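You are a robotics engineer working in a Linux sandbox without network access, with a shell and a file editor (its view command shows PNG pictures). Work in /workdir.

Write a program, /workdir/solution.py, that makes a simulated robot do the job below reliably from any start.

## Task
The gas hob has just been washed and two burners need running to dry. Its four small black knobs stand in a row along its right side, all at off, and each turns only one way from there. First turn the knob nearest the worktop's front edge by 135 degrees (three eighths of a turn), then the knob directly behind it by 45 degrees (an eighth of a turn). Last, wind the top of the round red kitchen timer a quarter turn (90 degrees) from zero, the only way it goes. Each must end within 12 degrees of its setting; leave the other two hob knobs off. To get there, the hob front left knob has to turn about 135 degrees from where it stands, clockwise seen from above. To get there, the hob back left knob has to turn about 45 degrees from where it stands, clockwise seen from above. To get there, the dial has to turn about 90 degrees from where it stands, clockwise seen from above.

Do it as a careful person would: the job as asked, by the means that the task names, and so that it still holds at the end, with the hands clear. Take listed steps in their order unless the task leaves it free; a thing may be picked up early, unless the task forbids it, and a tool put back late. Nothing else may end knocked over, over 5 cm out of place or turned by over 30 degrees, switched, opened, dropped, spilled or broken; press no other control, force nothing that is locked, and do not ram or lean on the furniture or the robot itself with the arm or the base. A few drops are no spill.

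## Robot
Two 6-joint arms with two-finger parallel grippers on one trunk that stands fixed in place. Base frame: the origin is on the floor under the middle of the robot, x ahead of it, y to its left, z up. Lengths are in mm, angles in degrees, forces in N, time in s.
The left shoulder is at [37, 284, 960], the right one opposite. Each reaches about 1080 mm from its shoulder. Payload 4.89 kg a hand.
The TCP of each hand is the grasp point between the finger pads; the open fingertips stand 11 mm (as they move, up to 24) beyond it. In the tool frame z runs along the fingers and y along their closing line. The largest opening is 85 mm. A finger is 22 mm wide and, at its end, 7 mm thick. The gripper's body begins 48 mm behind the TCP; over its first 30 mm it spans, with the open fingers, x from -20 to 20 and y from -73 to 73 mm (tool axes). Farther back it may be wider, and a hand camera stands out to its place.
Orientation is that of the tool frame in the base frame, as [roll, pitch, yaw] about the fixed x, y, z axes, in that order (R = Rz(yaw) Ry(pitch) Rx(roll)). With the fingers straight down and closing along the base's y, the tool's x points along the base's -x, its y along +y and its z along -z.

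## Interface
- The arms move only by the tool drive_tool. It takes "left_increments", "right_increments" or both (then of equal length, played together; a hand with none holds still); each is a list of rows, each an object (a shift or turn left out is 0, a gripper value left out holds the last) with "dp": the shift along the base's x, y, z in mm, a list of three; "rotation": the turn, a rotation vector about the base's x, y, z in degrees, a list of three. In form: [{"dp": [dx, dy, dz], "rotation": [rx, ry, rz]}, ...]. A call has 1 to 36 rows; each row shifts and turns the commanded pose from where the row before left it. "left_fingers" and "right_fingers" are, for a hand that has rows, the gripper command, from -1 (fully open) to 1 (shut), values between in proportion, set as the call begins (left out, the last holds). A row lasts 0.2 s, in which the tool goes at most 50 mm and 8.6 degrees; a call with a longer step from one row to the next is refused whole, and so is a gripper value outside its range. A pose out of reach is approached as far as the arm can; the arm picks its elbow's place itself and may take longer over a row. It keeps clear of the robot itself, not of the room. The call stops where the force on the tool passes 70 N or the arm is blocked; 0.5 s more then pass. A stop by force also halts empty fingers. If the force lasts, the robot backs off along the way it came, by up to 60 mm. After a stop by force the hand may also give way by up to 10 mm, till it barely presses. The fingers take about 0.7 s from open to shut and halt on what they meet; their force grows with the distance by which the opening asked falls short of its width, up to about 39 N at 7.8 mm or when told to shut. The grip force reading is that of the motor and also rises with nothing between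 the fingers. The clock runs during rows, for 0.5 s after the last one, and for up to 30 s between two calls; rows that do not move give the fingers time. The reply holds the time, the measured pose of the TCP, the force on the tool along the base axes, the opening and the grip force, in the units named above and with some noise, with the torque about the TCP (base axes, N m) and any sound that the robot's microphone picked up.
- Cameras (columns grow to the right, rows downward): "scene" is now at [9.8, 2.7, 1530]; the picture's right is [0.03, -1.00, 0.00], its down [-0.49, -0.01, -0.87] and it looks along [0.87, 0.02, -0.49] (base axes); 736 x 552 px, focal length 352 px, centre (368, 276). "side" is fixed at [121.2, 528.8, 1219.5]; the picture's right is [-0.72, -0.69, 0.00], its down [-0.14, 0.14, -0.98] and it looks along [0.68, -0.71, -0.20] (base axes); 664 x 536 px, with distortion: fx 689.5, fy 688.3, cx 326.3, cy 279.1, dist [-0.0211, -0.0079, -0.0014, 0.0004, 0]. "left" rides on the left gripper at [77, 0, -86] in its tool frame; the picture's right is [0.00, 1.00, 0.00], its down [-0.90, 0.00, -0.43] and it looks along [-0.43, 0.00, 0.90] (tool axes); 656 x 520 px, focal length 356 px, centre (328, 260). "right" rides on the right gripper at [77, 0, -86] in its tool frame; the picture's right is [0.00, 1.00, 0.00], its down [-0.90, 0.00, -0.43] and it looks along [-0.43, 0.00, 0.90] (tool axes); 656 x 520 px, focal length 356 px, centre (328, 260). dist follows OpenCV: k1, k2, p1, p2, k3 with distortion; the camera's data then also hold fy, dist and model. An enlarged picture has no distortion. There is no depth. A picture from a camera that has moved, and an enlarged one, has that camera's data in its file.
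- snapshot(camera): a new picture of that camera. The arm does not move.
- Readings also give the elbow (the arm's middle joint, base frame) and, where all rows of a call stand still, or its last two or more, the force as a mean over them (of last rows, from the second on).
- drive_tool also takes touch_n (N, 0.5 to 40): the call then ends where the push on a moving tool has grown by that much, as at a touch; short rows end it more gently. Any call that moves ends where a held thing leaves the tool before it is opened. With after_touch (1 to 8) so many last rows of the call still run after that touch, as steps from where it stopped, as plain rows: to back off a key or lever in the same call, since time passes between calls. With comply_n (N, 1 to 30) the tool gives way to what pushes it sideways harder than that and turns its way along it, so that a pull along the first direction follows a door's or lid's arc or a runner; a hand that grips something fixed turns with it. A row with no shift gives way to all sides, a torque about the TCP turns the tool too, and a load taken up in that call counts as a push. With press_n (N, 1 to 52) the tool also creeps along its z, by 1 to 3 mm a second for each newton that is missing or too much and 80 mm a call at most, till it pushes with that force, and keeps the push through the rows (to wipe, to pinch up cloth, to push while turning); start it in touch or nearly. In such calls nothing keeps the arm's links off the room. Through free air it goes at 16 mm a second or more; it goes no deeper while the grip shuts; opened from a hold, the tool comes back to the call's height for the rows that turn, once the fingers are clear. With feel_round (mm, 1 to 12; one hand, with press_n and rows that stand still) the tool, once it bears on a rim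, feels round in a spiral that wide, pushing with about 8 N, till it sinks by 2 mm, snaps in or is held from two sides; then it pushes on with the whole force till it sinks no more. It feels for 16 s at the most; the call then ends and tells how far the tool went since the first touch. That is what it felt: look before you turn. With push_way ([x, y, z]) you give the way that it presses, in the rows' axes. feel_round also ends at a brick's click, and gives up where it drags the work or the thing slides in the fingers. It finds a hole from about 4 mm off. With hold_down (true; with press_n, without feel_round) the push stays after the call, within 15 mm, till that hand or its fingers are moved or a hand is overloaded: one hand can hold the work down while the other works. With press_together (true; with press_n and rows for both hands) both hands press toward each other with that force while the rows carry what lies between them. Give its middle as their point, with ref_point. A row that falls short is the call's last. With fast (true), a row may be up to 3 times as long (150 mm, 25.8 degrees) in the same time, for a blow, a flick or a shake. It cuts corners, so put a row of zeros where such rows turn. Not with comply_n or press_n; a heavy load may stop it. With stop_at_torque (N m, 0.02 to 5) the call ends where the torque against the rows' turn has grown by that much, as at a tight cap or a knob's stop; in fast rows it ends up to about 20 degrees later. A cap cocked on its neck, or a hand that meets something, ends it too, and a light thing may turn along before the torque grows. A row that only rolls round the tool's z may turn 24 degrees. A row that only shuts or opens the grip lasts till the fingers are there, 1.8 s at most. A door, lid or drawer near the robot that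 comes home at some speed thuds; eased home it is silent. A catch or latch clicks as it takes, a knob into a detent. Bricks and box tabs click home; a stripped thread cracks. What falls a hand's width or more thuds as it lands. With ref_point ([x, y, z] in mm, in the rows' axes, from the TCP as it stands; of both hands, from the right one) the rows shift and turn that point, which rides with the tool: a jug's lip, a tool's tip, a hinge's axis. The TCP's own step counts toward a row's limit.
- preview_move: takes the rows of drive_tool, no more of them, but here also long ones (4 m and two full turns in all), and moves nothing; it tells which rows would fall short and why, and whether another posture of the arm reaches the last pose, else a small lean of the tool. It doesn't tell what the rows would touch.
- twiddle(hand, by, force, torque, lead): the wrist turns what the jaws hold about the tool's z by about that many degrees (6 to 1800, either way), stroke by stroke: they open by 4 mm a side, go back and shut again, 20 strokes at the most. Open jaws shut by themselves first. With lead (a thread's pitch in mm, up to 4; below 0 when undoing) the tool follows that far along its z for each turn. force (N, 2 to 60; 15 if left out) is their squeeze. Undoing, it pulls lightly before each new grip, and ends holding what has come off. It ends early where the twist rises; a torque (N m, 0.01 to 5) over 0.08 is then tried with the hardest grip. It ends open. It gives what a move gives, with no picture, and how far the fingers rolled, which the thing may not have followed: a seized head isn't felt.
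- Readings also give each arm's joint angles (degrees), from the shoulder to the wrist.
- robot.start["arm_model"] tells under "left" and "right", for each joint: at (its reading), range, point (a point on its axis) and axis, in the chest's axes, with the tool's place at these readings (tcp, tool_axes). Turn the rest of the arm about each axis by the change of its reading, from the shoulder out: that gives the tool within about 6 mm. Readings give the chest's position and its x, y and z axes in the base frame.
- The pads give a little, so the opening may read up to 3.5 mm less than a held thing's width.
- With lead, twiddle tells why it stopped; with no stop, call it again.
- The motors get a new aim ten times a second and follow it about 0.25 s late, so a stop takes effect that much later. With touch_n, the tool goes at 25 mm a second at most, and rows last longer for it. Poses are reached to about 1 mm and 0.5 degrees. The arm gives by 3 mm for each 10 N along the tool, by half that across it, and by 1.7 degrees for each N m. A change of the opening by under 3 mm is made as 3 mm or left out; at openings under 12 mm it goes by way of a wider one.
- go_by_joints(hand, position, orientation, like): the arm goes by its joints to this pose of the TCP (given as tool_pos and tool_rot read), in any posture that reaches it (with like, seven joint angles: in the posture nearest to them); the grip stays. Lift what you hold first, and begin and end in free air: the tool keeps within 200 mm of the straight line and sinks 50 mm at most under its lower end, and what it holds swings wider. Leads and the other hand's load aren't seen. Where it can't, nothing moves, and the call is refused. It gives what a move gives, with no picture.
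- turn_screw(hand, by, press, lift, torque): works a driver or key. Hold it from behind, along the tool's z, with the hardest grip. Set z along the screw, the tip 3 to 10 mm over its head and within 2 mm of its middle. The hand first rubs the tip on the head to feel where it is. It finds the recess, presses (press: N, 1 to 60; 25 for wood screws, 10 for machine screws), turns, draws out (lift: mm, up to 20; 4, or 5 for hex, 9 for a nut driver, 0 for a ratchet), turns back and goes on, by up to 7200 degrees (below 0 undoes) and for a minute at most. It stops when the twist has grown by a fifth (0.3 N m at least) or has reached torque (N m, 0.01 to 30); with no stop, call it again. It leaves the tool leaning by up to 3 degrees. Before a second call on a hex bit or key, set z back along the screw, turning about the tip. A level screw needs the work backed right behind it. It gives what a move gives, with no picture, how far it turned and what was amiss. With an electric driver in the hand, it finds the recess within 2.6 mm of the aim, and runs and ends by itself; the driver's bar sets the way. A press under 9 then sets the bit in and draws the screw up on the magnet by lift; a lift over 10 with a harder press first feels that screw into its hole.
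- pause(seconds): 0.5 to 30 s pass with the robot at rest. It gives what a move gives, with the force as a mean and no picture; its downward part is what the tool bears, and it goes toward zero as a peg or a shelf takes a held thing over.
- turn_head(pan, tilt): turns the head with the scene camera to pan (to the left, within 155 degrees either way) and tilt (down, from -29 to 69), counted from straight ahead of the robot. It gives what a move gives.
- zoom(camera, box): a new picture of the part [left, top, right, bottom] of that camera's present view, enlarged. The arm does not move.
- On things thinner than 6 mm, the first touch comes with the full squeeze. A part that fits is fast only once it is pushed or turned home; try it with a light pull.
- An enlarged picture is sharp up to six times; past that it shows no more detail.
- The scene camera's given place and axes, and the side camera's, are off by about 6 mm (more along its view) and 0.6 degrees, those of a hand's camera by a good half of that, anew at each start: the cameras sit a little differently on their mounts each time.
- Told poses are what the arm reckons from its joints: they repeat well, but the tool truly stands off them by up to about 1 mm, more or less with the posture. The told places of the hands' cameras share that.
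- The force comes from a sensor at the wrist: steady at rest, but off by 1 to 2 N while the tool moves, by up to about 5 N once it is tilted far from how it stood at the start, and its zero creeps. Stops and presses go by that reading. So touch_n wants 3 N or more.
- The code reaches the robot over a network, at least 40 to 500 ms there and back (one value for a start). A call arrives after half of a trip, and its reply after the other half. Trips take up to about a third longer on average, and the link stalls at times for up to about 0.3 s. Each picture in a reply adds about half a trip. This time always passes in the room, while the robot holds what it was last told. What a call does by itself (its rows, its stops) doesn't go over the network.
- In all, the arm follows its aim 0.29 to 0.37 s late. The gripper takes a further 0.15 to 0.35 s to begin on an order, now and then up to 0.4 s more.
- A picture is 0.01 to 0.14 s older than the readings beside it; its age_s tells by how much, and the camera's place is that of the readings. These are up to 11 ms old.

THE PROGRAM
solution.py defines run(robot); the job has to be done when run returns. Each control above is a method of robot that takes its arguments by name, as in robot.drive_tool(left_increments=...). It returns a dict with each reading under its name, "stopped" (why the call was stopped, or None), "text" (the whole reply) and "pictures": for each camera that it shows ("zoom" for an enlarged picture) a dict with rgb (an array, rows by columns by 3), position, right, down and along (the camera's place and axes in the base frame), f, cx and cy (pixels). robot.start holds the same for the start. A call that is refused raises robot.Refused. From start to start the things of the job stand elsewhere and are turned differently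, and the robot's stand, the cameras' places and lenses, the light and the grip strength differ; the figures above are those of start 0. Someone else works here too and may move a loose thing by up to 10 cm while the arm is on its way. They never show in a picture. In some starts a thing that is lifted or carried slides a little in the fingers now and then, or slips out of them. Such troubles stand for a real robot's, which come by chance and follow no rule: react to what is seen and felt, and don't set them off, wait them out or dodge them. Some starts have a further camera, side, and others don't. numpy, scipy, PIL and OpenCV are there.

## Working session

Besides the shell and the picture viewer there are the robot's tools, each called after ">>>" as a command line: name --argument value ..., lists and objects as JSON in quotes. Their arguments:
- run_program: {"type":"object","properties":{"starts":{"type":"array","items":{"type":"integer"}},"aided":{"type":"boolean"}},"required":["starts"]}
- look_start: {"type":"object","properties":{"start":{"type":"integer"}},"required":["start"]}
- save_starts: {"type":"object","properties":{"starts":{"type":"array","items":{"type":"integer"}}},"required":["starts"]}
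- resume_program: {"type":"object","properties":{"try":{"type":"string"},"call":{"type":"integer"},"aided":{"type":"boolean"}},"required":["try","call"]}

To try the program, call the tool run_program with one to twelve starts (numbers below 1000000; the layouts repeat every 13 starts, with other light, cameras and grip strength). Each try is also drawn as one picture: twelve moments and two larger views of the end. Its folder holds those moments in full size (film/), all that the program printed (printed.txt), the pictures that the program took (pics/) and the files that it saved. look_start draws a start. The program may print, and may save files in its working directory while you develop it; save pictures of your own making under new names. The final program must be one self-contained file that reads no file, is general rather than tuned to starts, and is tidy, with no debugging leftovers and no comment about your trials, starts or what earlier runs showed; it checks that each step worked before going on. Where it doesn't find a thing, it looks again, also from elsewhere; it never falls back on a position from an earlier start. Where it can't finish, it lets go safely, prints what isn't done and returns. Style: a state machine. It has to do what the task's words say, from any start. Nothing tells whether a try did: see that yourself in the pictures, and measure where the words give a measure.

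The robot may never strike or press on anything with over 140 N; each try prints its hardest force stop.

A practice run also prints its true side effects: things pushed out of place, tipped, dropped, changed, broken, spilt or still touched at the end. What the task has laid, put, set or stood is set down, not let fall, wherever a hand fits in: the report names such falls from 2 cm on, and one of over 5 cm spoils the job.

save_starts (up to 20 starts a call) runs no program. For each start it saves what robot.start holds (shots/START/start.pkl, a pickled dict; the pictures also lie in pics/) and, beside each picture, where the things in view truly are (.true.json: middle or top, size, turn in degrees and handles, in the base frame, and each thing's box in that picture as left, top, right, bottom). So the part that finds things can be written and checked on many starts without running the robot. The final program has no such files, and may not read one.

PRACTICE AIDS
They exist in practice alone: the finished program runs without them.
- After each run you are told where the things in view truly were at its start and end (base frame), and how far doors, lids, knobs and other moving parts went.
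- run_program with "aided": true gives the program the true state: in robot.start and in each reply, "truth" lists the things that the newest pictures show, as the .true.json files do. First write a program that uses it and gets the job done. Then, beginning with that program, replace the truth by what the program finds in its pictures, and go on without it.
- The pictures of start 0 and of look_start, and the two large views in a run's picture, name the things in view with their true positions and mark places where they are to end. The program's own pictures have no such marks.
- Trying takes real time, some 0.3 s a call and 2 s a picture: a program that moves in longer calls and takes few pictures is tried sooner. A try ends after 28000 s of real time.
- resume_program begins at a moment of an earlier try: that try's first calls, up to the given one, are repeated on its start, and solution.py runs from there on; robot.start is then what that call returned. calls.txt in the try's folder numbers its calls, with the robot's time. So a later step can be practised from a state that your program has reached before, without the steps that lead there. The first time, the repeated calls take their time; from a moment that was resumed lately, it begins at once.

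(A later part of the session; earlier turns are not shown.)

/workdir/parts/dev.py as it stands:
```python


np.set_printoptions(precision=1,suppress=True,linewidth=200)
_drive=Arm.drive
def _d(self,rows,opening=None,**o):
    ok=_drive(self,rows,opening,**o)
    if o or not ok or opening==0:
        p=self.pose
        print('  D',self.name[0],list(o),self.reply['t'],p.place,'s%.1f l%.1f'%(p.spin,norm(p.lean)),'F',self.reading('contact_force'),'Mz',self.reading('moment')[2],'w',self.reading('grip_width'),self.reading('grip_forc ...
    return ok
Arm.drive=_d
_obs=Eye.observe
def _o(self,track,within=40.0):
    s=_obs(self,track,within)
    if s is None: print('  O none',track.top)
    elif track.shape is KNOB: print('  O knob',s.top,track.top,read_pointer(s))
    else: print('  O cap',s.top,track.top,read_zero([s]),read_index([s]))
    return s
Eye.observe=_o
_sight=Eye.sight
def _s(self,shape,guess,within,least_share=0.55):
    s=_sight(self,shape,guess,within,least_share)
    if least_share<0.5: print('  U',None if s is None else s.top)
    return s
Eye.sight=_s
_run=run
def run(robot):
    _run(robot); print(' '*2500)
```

```bash
cd /workdir; for d in $(ls -d runs/* | tail -3); do echo $d; grep -vE "^( *$)" $d/printed.txt | tr -s ' ' | cut -c1-160; done
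```

```text
runs/008_start0
 O knob [748.7 162.5 943.9] [748.7 162.5 943.9] 0.0
 O knob [870. 162.3 942.8] [870. 162.3 942.8] 0.0
 O knob [748.2 166.5 945.4] [750.2 164.7 944.1] -0.560038356664214
 O knob [748.2 163.5 945.1] [750.3 164.8 943.5] -0.131892969831244
 O knob [750.9 162.8 944.1] [750.2 164.8 943.4] 0.08656565553408417
 D l ['touch_n'] 27.8 [750.5 164.3 949.5] s47.3 l0.1 F [-0.1 0.2 0.8] Mz 0.01 w 52.4 0.0 el 71.1 
 D l [] 30.0 [750. 164.8 949.9] s47.3 l0.1 F [-1.5 1.3 2.8] Mz 0.03 w 34.8 38.7 el 71.0 
 D l ['stop_at_torque'] 36.7 [750.3 165.2 950.5] s-87.9 l0.2 F [-2.2 4.4 3.9] Mz 0.05 w 34.8 39.1 el 71.0 
 O knob [748.4 166.4 945.5] [750.2 164.8 943.5] -135.5245680654842
The front knob stands at 135.4 degrees.
 O knob [867.9 164.5 945.5] [870.4 164.8 943.5] 0.7890958696059697
 O knob [868.1 163.5 945. ] [870.3 164.8 943.6] -0.7536966842333098
 O knob [869. 162.5 944.8] [870.4 164.7 943.4] 0.08481926697220578
 D l ['touch_n'] 55.1 [870.2 164.6 949. ] s5.1 l0.4 F [0.1 0.5 0.4] Mz -0.01 w 52.4 0.0 el 38.0 
 D l [] 57.5 [870. 165.1 949.1] s5.2 l0.3 F [0.1 2.1 1.4] Mz 0.0 w 34.8 39.0 el 38.0 
 D l ['stop_at_torque'] 60.6 [870. 165.1 949.2] s-39.7 l0.0 F [-0.7 2.5 0.2] Mz 0.06 w 34.8 39.0 el 37.5 
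 O knob [867.8 164.3 945.4] [870.4 164.7 943.6] -45.75932722757081
The second knob stands at 45.8 degrees.
 O cap [ 661.6 -156.3 973.6] [ 661.6 -156.3 973.6] 38.5 None
 O cap [ 670.9 -162.6 974.3] [ 666.3 -160.1 972.2] 38.5 38.5
The timer stands at 0.0 degrees.
 O cap [ 666.2 -154.5 974.4] [ 666.3 -159.9 972.3] 38.5 None
 O cap [ 662.1 -156.6 974.4] [ 666.4 -160. 972.5] None None
 O cap [ 660.6 -160.7 974. ] [ 666.3 -160.2 972.9] 38.5 None
 D r ['touch_n'] 98.7 [ 669.1 -152.2 996.9] s69.3 l6.0 F [0.8 0.4 0.4] Mz 0.04 w 25.7 0.0 el 85.8 STOP
 U [ 660.9 -160.7 974.1]
 D r ['press_n', 'push_way'] 101.2 [ 669.2 -152. 996.5] s69.3 l5.9 F [-3. -0.1 31.6] Mz 0.02 w 26.7 4.6 el 85.8 
 D r ['press_n', 'push_way'] 106.4 [ 675.1 -162. 995.8] s-22.6 l6.2 F [-3.4 3. 33.1] Mz 0.07 w 24.8 4.8 el 86.0 
 D r [] 107.4 [ 674.5 -163.6 1014.2] s-23.1 l6.0 F [-0.8 0.3 -0.5] Mz 0.0 w 25.9 0.1 el 84.2 STOP
 O cap [ 666.5 -154.7 974.3] [ 666.8 -160.2 973. ] 311.5 None
 O cap [ 671.8 -163.3 974. ] [ 667. -160.5 972.6] 312.0 37.5
The timer stands at 86.0 degrees.
 O cap [ 663. -156.4 974.4] [ 667. -160.4 972.7] 312.5 None
 O cap [ 662.5 -156.6 974.1] [ 667. -160.4 972.7] 313.0 None
 O cap [ 662.5 -156.9 974.2] [ 666.9 -160.4 972.7] 313.0 None
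 D r ['touch_n'] 128.8 [ 674.4 -157.5 997. ] s26.9 l5.9 F [0.3 0.8 0.8] Mz 0.01 w 25.7 0.0 el 86.9 STOP
 U [ 662.7 -157.3 974.2]
 D r ['press_n', 'push_way'] 131.3 [ 674. -157.2 996.4] s27.0 l6.3 F [-3.3 0.5 32.3] Mz 0.01 w 26.7 4.4 el 87.3 
 D r ['press_n', 'push_way'] 133.1 [ 674.2 -157.7 996.1] s20.0 l6.2 F [-1.9 1. 31.6] Mz 0.09 w 26.7 4.6 el 87.3 
 O cap [ 662.9 -156.6 974.3] [ 666.9 -160.6 973. ] 307.0 None
 O cap [ 671.3 -163.1 974. ] [ 666.9 -160.3 972.8] 307.5 37.5
The timer stands at 90.5 degrees.
Both knobs and the timer are set.
runs/008_start1
 O knob [798. 64. 948.1] [798. 64. 948.1] -0.09363017201301456
 O knob [918.6 64.2 947.8] [918.6 64.2 947.8] 0.09363017201301443
 O knob [799.3 66.1 948.9] [799.6 64.5 947.5] -0.005701844055182053
 O knob [798.9 64.5 948.8] [800.1 64.8 945.8] 0.0
 O knob [800.3 64.6 947.2] [799.9 65. 945.3] 0.0
 D l ['touch_n'] 27.9 [800.2 65.4 951.6] s41.8 l0.0 F [0.6 0.9 0.9] Mz 0.02 w 52.5 0.0 el 47.7 
 D l [] 30.1 [800.3 65.3 951.9] s42.0 l0.0 F [-0.6 0.2 3.2] Mz 0.04 w 34.6 32.8 el 47.6 
 D l ['stop_at_torque'] 36.8 [800.1 64.8 952.2] s-92.9 l0.3 F [0.8 0.1 4.2] Mz -0.01 w 34.6 32.6 el 47.7 
 O knob [799.3 66. 948.7] [799.9 65. 945.4] -135.2909255963652
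The front knob stands at 135.3 degrees.
 O knob [918.3 65.8 948.4] [919.8 65.3 945.3] None
 O knob [917.8 65. 948.5] [919.8 65.2 945.1] -0.29108590508364984
 O knob [918.3 64.1 948.3] [920. 65. 944.8] 0.0
 D l ['touch_n'] 54.6 [915.9 64.6 950.6] s-0.0 l12.3 F [0.8 0.3 0.4] Mz 0.02 w 52.5 0.0 el 24.6 
 D l [] 56.9 [915.9 64.9 950.8] s0.1 l12.3 F [0.7 2.4 1.3] Mz 0.01 w 34.9 32.9 el 24.6 
 D l ['stop_at_torque'] 60.0 [917.1 67.7 951. ] s-44.9 l12.1 F [1.3 0.6 0.4] Mz 0.0 w 34.9 33.0 el 23.9 
 O knob [918.1 65.7 948.5] [919.9 65. 944.8] -45.46319501355671
The second knob stands at 45.3 degrees.
 O none [813. 461. 974.9]
 O cap [ 842.5 -191.7 973.4] [ 842.5 -191.7 973.4] 352.0 None
 O cap [ 838.4 -188.5 972.2] [ 839.9 -190.8 974.1] 352.5 352.0
The timer stands at 0.0 degrees.
 O cap [ 840.5 -193.2 972.6] [ 839.7 -190.8 974.7] 352.5 None
 O cap [ 841.9 -192. 972.7] [ 839.7 -190.9 974.8] 352.0 None
 O cap [ 841.9 -189.9 972.6] [ 839.7 -190.9 974.8] 352.5 None
 D r ['touch_n'] 103.0 [ 843.1 -183.9 997. ] s62.8 l6.2 F [-0.8 0.3 1.6] Mz -0.02 w 25.6 0.1 el 49.9 STOP
 U [ 841.8 -190.3 972.2]
 D r ['press_n', 'push_way'] 106.3 [ 843. -183.8 996.6] s62.8 l6.1 F [-3.6 -0.3 32.8] Mz -0.07 w 24.0 5.3 el 49.9 
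 D r ['press_n', 'push_way'] 111.4 [ 846. -195.3 996.7] s-29.4 l6.5 F [-5.9 -3.2 32.5] Mz 0.14 w 24.0 5.4 el 50.9 
 D r [] 112.5 [ 846.8 -194.9 1013.8] s-29.7 l6.4 F [-0.9 -0.8 -0.2] Mz 0.0 w 26.2 0.0 el 48.5 STOP
 O cap [ 840.7 -193.2 972.7] [ 839.9 -190.9 974.8] 261.0 None
 O cap [ 838.8 -188.4 972. ] [ 839.9 -190.8 974.7] 261.5 352.0
The timer stands at 91.0 degrees.
Both knobs and the timer are set.
runs/008_start10
 O knob [743.9 166.2 943.9] [743.9 166.2 943.9] 1.363097088676918
 O knob [864.7 167. 942.9] [864.7 167. 942.9] -0.07962397769978724
 O knob [750.5 172.2 946.2] [751. 166.6 940.5] 0.8897848496187667
 O knob [745. 168.2 946.5] [750.8 166.3 942.2] 0.45420794213781035
 O knob [746.2 162.1 945.1] [750.4 165.9 943.2] 0.48604207766631036
 D l ['touch_n'] 28.9 [751. 166.1 949.4] s47.3 l0.4 F [0.5 0. 0.1] Mz 0.01 w 52.4 0.0 el 70.7 
 D l [] 31.4 [751. 166.2 949.6] s47.4 l0.4 F [ 1.7 -1.3 0.9] Mz 0.03 w 34.7 41.0 el 70.7 
 D l ['stop_at_torque'] 38.2 [750.2 164.9 950.3] s-87.7 l0.4 F [ 0.8 -0.5 5. ] Mz 0.04 w 34.7 40.4 el 71.2 
 O knob [750.5 172. 946.3] [750.4 165.9 943.3] -134.8510183609636
The front knob stands at 135.3 degrees.
 O knob [866. 170. 946.6] [870.2 166.1 943.9] -0.08765667387508433
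 O knob [865. 168. 946.5] [870.3 166. 943.8] -0.0848192669722055
 O knob [864.3 165.8 946.3] [870.2 166. 943.9] 0.0
 D l ['touch_n'] 55.4 [870.4 166. 949.7] s4.9 l0.2 F [0.3 0.1 0.4] Mz 0.0 w 52.4 0.1 el 37.0 
 D l [] 57.9 [870.4 165.6 950. ] s4.9 l0.3 F [ 0.4 -0.8 1. ] Mz -0.01 w 34.7 41.1 el 37.0 
 D l ['stop_at_torque'] 61.1 [870.4 165.5 950.1] s-40.0 l0.3 F [-0.7 -0.4 1.6] Mz -0.02 w 34.7 40.2 el 36.7 
 O knob [866. 170.1 946.7] [870.2 166. 943.9] -44.61732718396147
The second knob stands at 44.5 degrees.
 O cap [946.7 80.4 971.6] [952.6 77.7 972.5] 90.0 93.0
The timer stands at 3.0 degrees.
 O cap [948.3 82.5 972.6] [952.6 77.8 972.7] 90.0 91.5
 O cap [946.6 80.4 972.8] [952.6 77.7 972.7] 90.0 None
 O cap [946. 77.9 972.7] [952.5 77.8 972.7] 90.0 None
 D l ['touch_n'] 92.2 [952.7 78. 998.7] s2.2 l24.2 F [0.4 0.3 1.4] Mz -0.02 w 26.5 0.0 el 27.1 STOP
 U [946.4 77.9 972.8]
 D l ['press_n', 'push_way'] 95.7 [951.9 77.8 998.2] s2.2 l25.3 F [ 1.3 0.9 32. ] Mz -0.01 w 24.4 9.6 el 29.3 
 D l ['press_n', 'push_way'] 99.1 [951.8 77.3 998.2] s-44.1 l25.1 F [ 1. 0. 33.5] Mz 0.08 w 23.2 5.3 el 29.8 
 D l [] 100.4 [ 952.4 78. 1011.1] s-44.1 l24.1 F [-0.5 0.7 0.5] Mz 0.01 w 26.0 0.1 el 25.3 STOP
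 O cap [948.1 82.6 972.5] [952.4 77.9 972.7] 45.5 91.0
The timer stands at 45.5 degrees.
 O cap [948.2 82.7 972.3] [952.4 78. 972.6] 46.0 91.0
 O cap [946.7 80.7 972.6] [952.3 78.1 972.8] 46.0 None
 O cap [946.1 77.9 972.6] [952.5 78. 972.5] 46.5 None
 D l ['touch_n'] 116.4 [952.4 77.3 998.6] s2.8 l24.1 F [0. 0.5 1.3] Mz -0.05 w 26.0 0.5 el 26.6 STOP
 U [946.2 78. 973.1]
 D l ['press_n', 'push_way'] 119.2 [952.1 77.1 998. ] s2.9 l25.2 F [-1.5 1.4 31.2] Mz -0.03 w 26.9 3.4 el 29.0 
 D l ['press_n', 'push_way'] 122.6 [951.3 77.8 998.3] s-44.4 l25.5 F [-0.2 -2.4 32.3] Mz 0.12 w 23.9 7.0 el 30.3 
 D l [] 123.7 [ 952.4 78.2 1009.9] s-44.8 l24.2 F [-0.2 0. 0. ] Mz 0.02 w 26.0 0.2 el 24.9 STOP
 O cap [948.2 82.4 972.3] [952.5 77.7 972.5] 2.0 91.0
The timer stands at 89.0 degrees.
Both knobs and the timer are set.
```

```bash
cd /workdir && cat build.sh && wc -l parts/*.py && cat parts/head.py parts/motion.py
```

```text
#!/bin/sh
cat parts/head.py parts/motion.py parts/vision.py parts/job.py > lib.py
if [ "$1" = dev ]; then cat lib.py parts/dev.py > solution.py; else cp lib.py solution.py; fi
python3 -c "import solution"
   68 parts/aided.py
   28 parts/dev.py
   73 parts/head.py
  285 parts/job.py
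  218 parts/motion.py
   21 parts/spy.py
  288 parts/vision.py
   17 parts/x.py
  998 total
"""Turn on two hob knobs, then wind the kitchen timer a quarter turn.

The head camera finds the things; a hand camera places them exactly and reads the knobs'
pointers and the timer's scale before and after every stroke. A knob is gripped and turned.
The timer stands loose, so the fingertips bear on its cap: that holds its body fast on the
worktop while the cap turns.

Lengths are in mm, angles in degrees, forces in N, all in the robot's base frame.
"""
import functools
import itertools
import math
from dataclasses import dataclass, field

import cv2
import numpy as np
from numpy.linalg import norm
from scipy import ndimage
from scipy.optimize import least_squares
from scipy.spatial.transform import Rotation

# The job; all turns are clockwise seen from above.
KNOB_SETTINGS = (("front knob", 135.0), ("second knob", 45.0))
TIMER_SETTING = 90.0
CLOSE_ENOUGH = 5.0
TIMER_RUN_DOWN = 0.1        # degrees a second: sixty minutes to a full turn
TIMER_LEAD = 2.5            # what it runs down while it is checked and the hand withdraws
MOST_STROKES = 8            # for each thing
MOST_RECOVERIES = 6

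# The robot.
UP = np.array([0.0, 0.0, 1.0])
FINGERS_DOWN = Rotation.from_matrix(np.diag([-1.0, 1.0, -1.0]))
HAND_CAMERA = np.array([77.0, 0.0, -86.0])
MOUNT_PLAY = np.array([3.5, 3.5, 7.0, 0.007, 0.007, 0.007])     # mm and radians, camera axes
REST_OFFSET = np.array([400.0, 0.0, 220.0])                     # from the arm's base
WIDE_OPEN = 85.3
MOST_ROWS = 36
TURN_STEP = 5.0
ELBOW_BEND, FREE_BEND = 22.0, 16.0      # least bend in contact and in free air
SHORTEST_SPAN = 300.0
ROLL_LIMIT = 160.0
HOVER = 65.0

# Holding a knob.
KNOB_OPENING = 52.0
KNOB_WIDTHS = (29.0, 41.0)
KNOB_GRIP_DEPTH = 12.0      # of the grip, under the knob's top
KNOB_PAD_REACH = 18.0       # of the grip, beyond the TCP
KNOB_TORQUE_LIMIT = 1.0     # N m
KNOB_LEANS = range(0, 32, 2)

# Bearing on the timer.
TIMER_RADIUS = 31.0
TIMER_OPENING = 26.0
FINGERTIP_CORNER = np.array([10.5, 0.0, 24.0])      # tool frame, at that opening
TIMER_PUSH, HARDEST_PUSH = 32.0, 48.0
TIMER_LEANS = range(6, 48, 2)

# Looking.
USUAL_WORKTOP = 900.0       # only a first guess; heights are measured
KNOB_HEIGHT, TIMER_HEIGHT = 30.0, 60.0
SEARCH_MIDDLE, SEARCH_EXTENT = np.array([900.0, 0.0]), np.array([450.0, 700.0])
FARTHEST_WORK = 1120.0
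LEAST_CONTRAST = 0.5
STRIP_AZIMUTHS = np.arange(0.0, 360.0, 0.5)
NUMERAL_DEPTHS = np.arange(13.5, 19.7, 0.25)        # under the timer's top
INDEX_DEPTHS = np.arange(31.0, 37.0, 0.5)
SCALE_NUMERALS = (0, 10, 20, 40, 50)
SCALE_MARGIN = 40.0
INDEX_TINT = 0.12


# ---------------------------------------------------------------- geometry

class Trouble(Exception):
    """A step that cannot be carried out."""


def wrap(angle):
    return (angle + 180.0) % 360.0 - 180.0


def level(azimuth):
    """Horizontal unit vector(s) at an azimuth, counted anticlockwise from the base's x."""
    a = np.radians(azimuth)
    return np.stack([np.cos(a), np.sin(a), np.zeros_like(a)], axis=-1)


def azimuth_of(vector):
    return math.degrees(math.atan2(vector[1], vector[0]))


@dataclass
class Pose:
    """TCP place, spin about the vertical, and lean of the fingers (a level vector, degrees)."""
    place: np.ndarray
    spin: float
    lean: np.ndarray

    @property
    def rotation(self):
        return (Rotation.from_rotvec(np.cross(self.lean, UP), degrees=True)
                * Rotation.from_rotvec(UP * self.spin, degrees=True) * FINGERS_DOWN)

    @property
    def pointing(self):
        return self.rotation.apply(UP)

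    def shifted(self, shift):
        return Pose(self.place + shift, self.spin, self.lean)

    def backed(self, distance):
        return self.shifted(-distance * self.pointing)

    def toward(self, other, share):
        return Pose(self.place + share * (other.place - self.place),
                    self.spin + share * (other.spin - self.spin),
                    self.lean + share * (other.lean - self.lean))

    def turned(self, pivot, clockwise):
        """This pose, carried round the vertical through pivot."""
        turn = Rotation.from_rotvec(-UP * clockwise, degrees=True)
        return Pose(pivot + turn.apply(self.place - pivot), self.spin - clockwise,
                    turn.apply(self.lean))


def rows_along(poses):
    return [{"dp": (b.place - a.place).tolist(),
             "rotation": (b.rotation * a.rotation.inv()).as_rotvec(degrees=True).tolist()}
            for a, b in zip(poses, poses[1:])]


def still(count):
    return [{"dp": [0.0, 0.0, 0.0]} for _ in range(count)]


# ---------------------------------------------------------------- arms

class Arm:
    """One arm: what it can reach, and its moves."""

    def __init__(self, robot, name):
        self.robot, self.name, self.reply = robot, name, robot.start
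        model = robot.start["arm_model"][name]
        joints, axes = np.array(model["point"]), np.array(model["axis"])
        self.base = joints[0] + robot.start["chest position"]
        self.sidestep = (joints[6] - joints[0]) @ axes[1]
        self.upper_arm = norm(np.cross(joints[3] - joints[1], axes[1]))
        self.forearm = norm(np.cross(joints[4] - joints[3], axes[1]))
        self.wrist = abs((joints[6] - joints[5]) @ axes[5])
        self.hand = abs((model["tcp"] - joints[5]) @ axes[6])
        self.rest = Pose(self.base + REST_OFFSET, 0.0, np.zeros(3))

    def reading(self, what):
        return np.array(self.reply[f"{self.name}_{what}"], dtype=float)

    def heading(self, point):
        """Azimuth of the arm's plane when its wrist is over point."""
        way = (point - self.base)[:2]
        return azimuth_of(way) - math.degrees(math.asin(np.clip(self.sidestep / norm(way), -1, 1)))

    def reaches(self, pose, bend=ELBOW_BEND):
        """Whether pose leaves the elbow bent and the last wrist joint off its limits."""
        x, y, z = pose.rotation.as_matrix().T
        wrist = pose.place - self.hand * z
        ahead = level(self.heading(wrist))
        link = np.cross(z, np.cross(UP, ahead))
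        link /= norm(link)
        span = wrist - self.wrist * link - self.base
        longest = (self.upper_arm + self.forearm) * math.cos(math.radians(bend / 2))
        roll = math.degrees(math.atan2(link @ y, -link @ x))
        return SHORTEST_SPAN < math.hypot(span @ ahead, span[2]) < longest and abs(roll) < ROLL_LIMIT

    def unwound(self, pose):
        """pose, with its spin counted so that the wrist gets there without passing its limit."""
        heading = self.heading(pose.place)
        return Pose(pose.place, heading + wrap(pose.spin - heading), pose.lean)

    @property
    def pose(self):
        rotation = Rotation.from_euler("xyz", self.reading("tool_rot"), degrees=True)
        z = rotation.apply(UP)
        lean = level(azimuth_of(z)) * math.degrees(math.atan2(norm(z[:2]), -z[2]))
        unspun = Pose(self.reading("tool_pos"), 0.0, lean)
        spin = (unspun.rotation.inv() * rotation).as_rotvec(degrees=True)[2]
        return self.unwound(Pose(unspun.place, -spin, lean))

    def drive(self, rows, opening=None, **options):
        """Play rows; True unless the call was stopped."""
        options[f"{self.name}_increments"] = rows
        if opening is not None:
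            options[f"{self.name}_fingers"] = 1.0 - 2.0 * opening / WIDE_OPEN
        self.reply = self.robot.drive_tool(**options)
        return not self.reply["stopped"]

    def glide(self, goal, opening=None, step=35.0, **options):
        """One straight move; True unless it was stopped."""
        start, goal = self.pose, self.unwound(goal)
        turn = abs(goal.spin - start.spin) + norm(goal.lean - start.lean)
        count = max(1, math.ceil(norm(goal.place - start.place) / step), math.ceil(turn / 8.0))
        rows = rows_along([start.toward(goal, i / count) for i in range(count + 1)]) + still(1)
        if opening is not None and abs(opening - self.reading("grip_width")) > 3.0:
            rows += still(5 - len(rows))
        return all(self.drive(rows[i:i + MOST_ROWS], opening, **options)
                   for i in range(0, len(rows), MOST_ROWS))

    def go(self, goal, opening=None, within=3.0):
        """Move through free air until the hand stands at goal."""
        for _ in range(3):
            if not self.glide(goal, opening):
                raise Trouble(f"the {self.name} arm was stopped: {self.reply['stopped']}")
            miss = norm(self.pose.place - goal.place)
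            if miss < within:
                return
        if miss > 5.0:
            raise Trouble(f"the {self.name} arm falls {miss:.0f} mm short")

    def park(self):
        if norm(self.pose.place - self.rest.place) > 20.0:
            self.go(self.rest, WIDE_OPEN)

    def set_fingers(self, opening):
        self.drive(still(5), opening)
        return float(self.reading("grip_width"))

    def turn(self, pivot, clockwise, **options):
        """Carry the hand round the vertical through pivot; returns how far it went."""
        start, count = self.pose, max(2, math.ceil(abs(clockwise) / TURN_STEP))
        arc = [start.turned(pivot, clockwise * i / count) for i in range(count + 1)]
        self.drive(still(2) + rows_along(arc) + still(1), **options)
        return start.spin - self.pose.spin

    def plan_stroke(self, hold, top, clockwise, leans):
        """(first pose, angle) of the next stroke of a turn, as upright as reach allows.

        Far from the robot the hand has to lean outward, and long turns are split up.
        """
        outward = azimuth_of(top - self.base)
        for longest, most_lean in ((180.0, 16.0), (50.0, 34.0), (25.0, 90.0)):
            stroke = clockwise / max(1, math.ceil(abs(clockwise) / longest))
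            for lean, aside in itertools.product(leans, (0, 8, -8, 16, -16)):
                if lean > most_lean:
                    break
                first = hold(top, outward + aside + stroke / 2, lean)
                arc = [first.turned(top, stroke * share) for share in (0.0, 0.5, 1.0)]
                if all(self.reaches(pose) and self.reaches(pose.backed(HOVER), FREE_BEND)
                       for pose in arc):
                    return first, stroke
        raise Trouble(f"the {self.name} arm cannot reach that far")

    def overview(self, point, spin):
        """Pose from which the hand camera looks down at point and on along the azimuth spin."""
        for lean, distance in itertools.product((20, 30, 40, 50), (200.0, 160.0)):
            pose = Pose(point, spin, lean * level(spin)).backed(distance)
            if self.reaches(pose, FREE_BEND):
                return pose
        raise Trouble(f"the {self.name} arm cannot look that far")

    def side_view(self, top, azimuth):
        """Pose over the timer from which the hand camera sees its side near an azimuth, or None."""
        outward = level(azimuth_of(top - self.base))
        choices = itertools.product((0, 15, -15, 30, -30, 45, -45, 60, -60), (0, 25, -25, 50, -50),
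                                    (0, 10, 20, 30, 40), (130, 110, 90))
        for aside, twist, lean, distance in sorted(
                choices, key=lambda c: 2 * abs(c[0]) + 0.4 * abs(c[1]) + 0.7 * c[2] - c[3]):
            pose = Pose(np.zeros(3), azimuth + aside + twist - 180.0, lean * outward)
            rotation = pose.rotation
            pose.place = top + distance * level(azimuth + aside) - rotation.apply(HAND_CAMERA)
            pose.place[2] = top[2] + 48.0 + 55.0 * math.sin(math.radians(lean))
            rim = top + TIMER_RADIUS * level(azimuth + aside + np.array([-60.0, 0.0, 60.0]))
            rays = rotation.inv().apply(rim - 25.0 * UP - pose.place) - HAND_CAMERA
            inward, across = -rays[:, 0] / rays[:, 2], np.abs(rays[:, 1] / rays[:, 2])
            before_fingers = (inward > -0.05) & (inward < 0.58) & (across < 0.7)
            between_fingers = (inward > 0.0) & (inward < 1.1) & (across < 0.36)
            if np.all(before_fingers | between_fingers) and self.reaches(pose, FREE_BEND):
                return pose
        return None


def knob_hold(top, spin, lean):
    """Pose in which the ends of the pads lie against the side of a knob."""
    return Pose(top - KNOB_GRIP_DEPTH * UP, spin, lean * level(spin)).backed(KNOB_PAD_REACH)


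def timer_hold(top, spin, lean):
    """Pose in which the low corners of the fingertips rest on the cap, either side of its middle."""
    pose = Pose(top, spin, lean * level(spin))
    return pose.shifted(-pose.rotation.apply(FINGERTIP_CORNER))
```

```bash
cd /workdir && cat parts/vision.py
```

```text
# ---------------------------------------------------------------- pictures

class View:
    """A picture together with its camera."""

    def __init__(self, picture):
        self.rgb = np.asarray(picture["rgb"], dtype=np.float32)
        self.position = np.asarray(picture["position"], dtype=float)
        self.axes = np.array([picture["right"], picture["down"], picture["along"]], dtype=float)
        self.focal = float(picture["f"])
        self.centre = np.array([picture["cx"], picture["cy"]], dtype=float) - 0.5

    def project(self, points):
        local = (points - self.position) @ self.axes.T
        return self.centre + self.focal * local[..., :2] / np.maximum(local[..., 2:], 1e-3)

    def sample(self, image, points):
        return sample(image, self.project(points))

    def box_round(self, point, radius):
        """A box of the picture's own proportions that takes in a ball round point."""
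        size = np.array(self.rgb.shape[1::-1], dtype=float)
        half = self.focal * radius / ((point - self.position) @ self.axes[2])
        half = size * np.clip(half / size[1], 1.0 / 12.0, 0.45)
        middle = np.clip(self.project(point), half, size - half)
        return [int(edge) for edge in (*(middle - half), *(middle + half))]


def sample(image, pixels):
    """Values of image at (column, row) pairs; NaN outside it."""
    return ndimage.map_coordinates(image, [pixels[..., 1], pixels[..., 0]], order=1, cval=np.nan)


def darkness(rgb):
    return -np.log(cv2.GaussianBlur(rgb, (0, 0), 1.0).mean(axis=2) + 10.0)


def redness(rgb):
    red, green, blue = cv2.split(cv2.GaussianBlur(rgb, (0, 0), 1.2))
    light = cv2.GaussianBlur(cv2.dilate(red, np.ones((17, 17))), (0, 0), 3.0)
    return (red - np.maximum(green, blue) - np.maximum(green - blue, 0.0)) / (light + 25.0)


@dataclass
class Shape:
    """An upright round thing: rings of (radius, depth under its top), and what sets it off."""
    rings: tuple
    cue: object

    def points(self, top):
        around = level(np.arange(0.0, 360.0, 4.0))
        return np.concatenate([top + radius * around - depth * UP for radius, depth in self.rings])


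KNOB = Shape(((17.8, 27.3), (16.6, 1.2), (15.6, 0.0)), darkness)
CAP = Shape(((TIMER_RADIUS, 13.0), (TIMER_RADIUS, 11.1), (27.8, 5.0), (17.0, 0.0)), redness)


def spot(view, shape, height, middle=SEARCH_MIDDLE, extent=SEARCH_EXTENT):
    """(contrast, top) of all that looks like shape with its top at height, the clearest first."""
    x, y = np.meshgrid(*map(np.arange, middle[:2] - extent, middle[:2] + extent, (3.0, 3.0)))
    tops = np.stack([x, y, np.full_like(x, height)], axis=-1)
    cue, (radius, depth) = shape.cue(view.rgb), shape.rings[0]
    ways = level(np.arange(10.0, 360.0, 20.0))
    contrast = np.zeros(x.shape)
    for way in ways:
        near_side = (view.position - tops) @ way > 0
        middles = tops - near_side[..., None] * depth * UP
        step = (view.sample(cue, middles + 0.65 * radius * way)
                - view.sample(cue, middles + 1.4 * radius * way))
        contrast += np.clip(np.nan_to_num(step) / 0.35, -1.0, 1.0) / len(ways)
    contrast = ndimage.gaussian_filter(contrast, 0.8)
    peaks = (contrast == ndimage.maximum_filter(contrast, 15)) & (contrast > LEAST_CONTRAST)
    return sorted(zip(contrast[peaks], tops[peaks]), key=lambda found: -found[0])


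def find_knob_row(view, height):
    """Tops of four evenly spaced knobs in a row leading away from the robot, or None."""
    found = spot(view, KNOB, height)
    contrast, tops = np.array([c for c, _ in found]), np.array([t for _, t in found])
    best, best_contrast = None, 0.0
    for first, last in itertools.permutations(tops, 2):
        step = (last - first) / 3.0
        if first[0] > FARTHEST_WORK or not 50.0 < norm(step) < 160.0 or abs(azimuth_of(step)) > 30.0:
            continue
        gaps = norm(tops - (first + np.arange(-1, 4)[:, None] * step)[:, None], axis=2)
        nearest = gaps.argmin(axis=1)
        before, *members = np.where(gaps.min(axis=1) < 12.0, contrast[nearest], 0.0)
        if before < 0.85 * min(members) and sum(members) > best_contrast:
            best, best_contrast = tops[nearest[1:]], sum(members)
    return best


def fit_outline(view, shape, top, least_share=0.55):
    """The middle of the shape's top, from its outline near the guess; None if too little fits."""
    cue = shape.cue(view.rgb)
    for reach in (6.0, 4.0, 2.0, 1.2):
        scale = view.focal / ((top - view.position) @ view.axes[2])
        pixels = view.project(shape.points(top))
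        hull = cv2.convexHull(pixels.astype(np.float32))[:, 0].astype(float)
        sides = np.roll(hull, -1, axis=0) - hull
        ends = np.cumsum(norm(sides, axis=1))
        along = np.linspace(0.0, ends[-1], 90, endpoint=False)
        i = np.searchsorted(ends, along, side="right")
        tangents = sides[i] / norm(sides[i], axis=1, keepdims=True)
        outline = hull[i] + sides[i] - tangents * (ends[i] - along)[:, None]
        normals = tangents @ np.array([[0.0, -1.0], [1.0, 0.0]])
        offsets = np.arange(-reach * scale - 1.0, reach * scale + 1.0, 0.25)
        probes = outline[:, None] + offsets[:, None] * normals[:, None]
        gap = max(1.5, 0.3 * scale) * normals[:, None]
        drop = np.nan_to_num(sample(cue, probes - gap) - sample(cue, probes + gap))
        clear = drop.max(axis=1) > 0.08
        if clear.mean() < least_share:
            return None
        edges = (outline * normals).sum(axis=1) + offsets[drop.argmax(axis=1)]

        def misfit(shift):
            bounds = (view.project(shape.points(top + shift)) @ normals.T).max(axis=0)
            return (bounds - edges)[clear] / scale

        fit = least_squares(misfit, np.zeros(3), loss="cauchy", f_scale=reach / 6.0, x_scale=5.0)
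        top = top + fit.x
    agreeing = np.abs(fit.fun) < max(0.5, 1.0 / scale)
    return top if agreeing.sum() > least_share * len(outline) else None


@dataclass
class Sighting:
    """A picture, and where a thing's top lies according to that picture alone."""
    view: View
    top: np.ndarray


def read_pointer(sighting):
    """Azimuth of the white line on a knob's top, or None."""
    x, y = np.meshgrid(*[np.arange(-18.0, 18.0, 0.2)] * 2)
    face = sighting.top + np.stack([x, y, np.zeros_like(x)], axis=-1)
    grey = np.nan_to_num(sighting.view.sample(sighting.view.rgb.mean(axis=2), face))
    lines = ndimage.white_tophat(ndimage.grey_opening(grey, 5), 21) * (np.hypot(x, y) < 15.5)
    labels, count = ndimage.label(lines > max(20.0, 0.5 * lines.max()))
    if not count:
        return None
    line = labels == 1 + np.bincount(labels.ravel())[1:].argmax()
    points = np.column_stack([x[line], y[line]])
    middle = points.mean(axis=0)
    if len(points) < 150 or norm(middle) < 7.0:
        return None
    axis = np.linalg.eigh(np.cov(points.T))[1][:, 1]
    azimuth = azimuth_of(axis * np.sign(axis @ middle))
    return azimuth if abs(wrap(azimuth - azimuth_of(middle))) < 15.0 else None


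def faces(sighting, azimuth):
    """Cosine of the angle at which the camera saw the timer's side at the azimuth(s)."""
    ways = level(azimuth)
    rays = sighting.view.position - (sighting.top + TIMER_RADIUS * ways - 20.0 * UP)
    return (rays * ways).sum(axis=-1) / norm(rays, axis=-1)


def unroll(sighting, radius, depths):
    """The timer's side as a strip (depth by azimuth by colour), and how squarely each azimuth shows."""
    view = sighting.view
    wall = sighting.top + radius * level(STRIP_AZIMUTHS) - depths[:, None, None] * UP
    strip = np.stack([view.sample(channel, wall) for channel in cv2.split(view.rgb)], axis=-1)
    in_picture = ~np.isnan(strip).any(axis=(0, 2))
    return np.nan_to_num(strip), in_picture * faces(sighting, STRIP_AZIMUTHS)


@functools.cache
def drawn_numerals():
    """The minute numerals of the timer's scale as a strip, with the 0 at azimuth 0."""
    strip = np.zeros((len(NUMERAL_DEPTHS), len(STRIP_AZIMUTHS)))
    for minutes in SCALE_NUMERALS:
        text = str(minutes)
        for i, digit in enumerate(text):
            glyph = cv2.putText(np.zeros((120, 120), np.uint8), digit, (20, 95),
                                cv2.FONT_HERSHEY_SIMPLEX, 3.0, 255, 10)[26:104, 21:81]
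            glyph = cv2.resize(glyph, (16, 22), interpolation=cv2.INTER_AREA) / 255.0
            strip[1:23, 12 * minutes + 16 * i - 8 * len(text) + np.arange(16)] = glyph
    return ndimage.gaussian_filter(strip, 1.0, mode=("nearest", "wrap"))


def scale_match(sighting):
    """For each azimuth, how well the numerals in a picture agree with the scale's 0 being there."""
    strip, facing = unroll(sighting, TIMER_RADIUS + 0.2, NUMERAL_DEPTHS)
    grey = strip.mean(axis=2)
    paper = ndimage.grey_closing(grey, (1, 25), mode="wrap")
    ink = np.clip(2.0 * (1.0 - grey / (paper + 1.0)) - 0.1, 0.0, 1.0)
    ink = ndimage.gaussian_filter(ink, 0.7)
    weight, drawn = np.clip(8.0 * (facing - 0.12), 0.0, 1.0), drawn_numerals()

    def correlate(seen, pattern):
        return np.fft.irfft(np.fft.rfft(seen) * np.fft.rfft(pattern).conj()).sum(axis=0)

    return 2.0 * correlate(weight * ink, drawn) - correlate(weight, drawn ** 2)


def read_zero(sightings):
    """Azimuth of the 0 of the timer's scale, or None if the pictures leave it in doubt."""
    match = sum(scale_match(sighting) for sighting in sightings)
    zero = STRIP_AZIMUTHS[match.argmax()]
    rival = match[np.abs(wrap(STRIP_AZIMUTHS - zero)) > 5.0].max()
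    return zero if match.max() - max(rival, 0.0) > SCALE_MARGIN else None


def index_match(sighting):
    """For each azimuth, how much a picture shows a narrow red mark on the timer's body there."""
    strip, facing = unroll(sighting, TIMER_RADIUS + 0.7, INDEX_DEPTHS)
    red, green, blue = np.median(strip, axis=0).T
    tint = ndimage.gaussian_filter1d((red - np.maximum(green, blue)) / (red + 25.0), 2.0, mode="wrap")
    ridge = tint - np.maximum(np.roll(tint, 14), np.roll(tint, -14))
    return np.minimum(ridge, tint) * np.clip(10.0 * (facing - 0.06), 0.0, 1.0)


def read_index(sightings):
    """Azimuth of the red mark on the timer's body, or None."""
    match = np.max([index_match(sighting) for sighting in sightings], axis=0)
    return STRIP_AZIMUTHS[match.argmax()] if match.max() > INDEX_TINT else None


@dataclass
class Track:
    """A thing that stands still: the best knowledge of its top, and the sightings it rests on."""
    shape: Shape
    top: np.ndarray
    sightings: list = field(default_factory=list)


class Eye:
    """A hand camera. Seeing things from several sides tells how it really sits on its mount."""

    def __init__(self, robot, name):
        self.robot, self.name, self.tracks = robot, name, []

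    def snapshot(self):
        return View(self.robot.snapshot(camera=self.name)["pictures"][self.name])

    def sight(self, shape, guess, within, least_share=0.55):
        """A close look at the shape nearest to guess, or None."""
        wide = self.snapshot()
        spots = [top for _, top in spot(wide, shape, guess[2], guess, within)]
        for top in sorted(spots, key=lambda top: norm(top - guess))[:2]:
            box = wide.box_round(top - 15.0 * UP, shape.rings[0][0] + 28.0)
            close = View(self.robot.zoom(camera=self.name, box=box)["pictures"]["zoom"])
            top = fit_outline(close, shape, top, least_share)
            if top is not None:
                return Sighting(close, top)
        return None

    def start_track(self, shape, guess):
        self.tracks = [track for track in self.tracks if track.sightings]
        self.tracks.append(Track(shape, guess))
        return self.tracks[-1]

    def observe(self, track, within=40.0):
        """Look at a thing and place it anew; returns the sighting, or None if it is not seen."""
        sighting = self.sight(track.shape, track.top, within)
        if sighting is not None:
            track.sightings.append(sighting)
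            if not self.adjust():
                self.tracks = [other for other in self.tracks if other is not track]
                raise Trouble("it is no longer where it was seen before")
        return sighting

    def adjust(self):
        """Fit the tops of all tracks and the mount's error; False if the sightings disagree."""
        tracks = [track for track in self.tracks if track.sightings]

        def misfit(unknowns):
            mount, tops = unknowns[:6] * MOUNT_PLAY, unknowns[6:].reshape(-1, 3)
            errors = [unknowns[:6]]
            for track, top in zip(tracks, tops):
                for seen in track.sightings:
                    ray = seen.view.axes @ (seen.top - seen.view.position)
                    error = seen.view.axes @ (seen.top - top) + mount[:3] + np.cross(mount[3:], ray)
                    deep = (error @ ray) * ray / (ray @ ray)
                    errors.append((error - deep) / (0.5 + 0.001 * norm(ray)) + deep / (0.02 * norm(ray)))
            return np.concatenate(errors)

        start = np.concatenate([np.zeros(6)] + [track.sightings[-1].top for track in tracks])
        fit = least_squares(misfit, start, loss="soft_l1", f_scale=1.5)
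        if np.abs(fit.fun).max() > 6.0:
            return False
        for track, top in zip(tracks, fit.x[6:].reshape(-1, 3)):
            track.top = top
        return True
```

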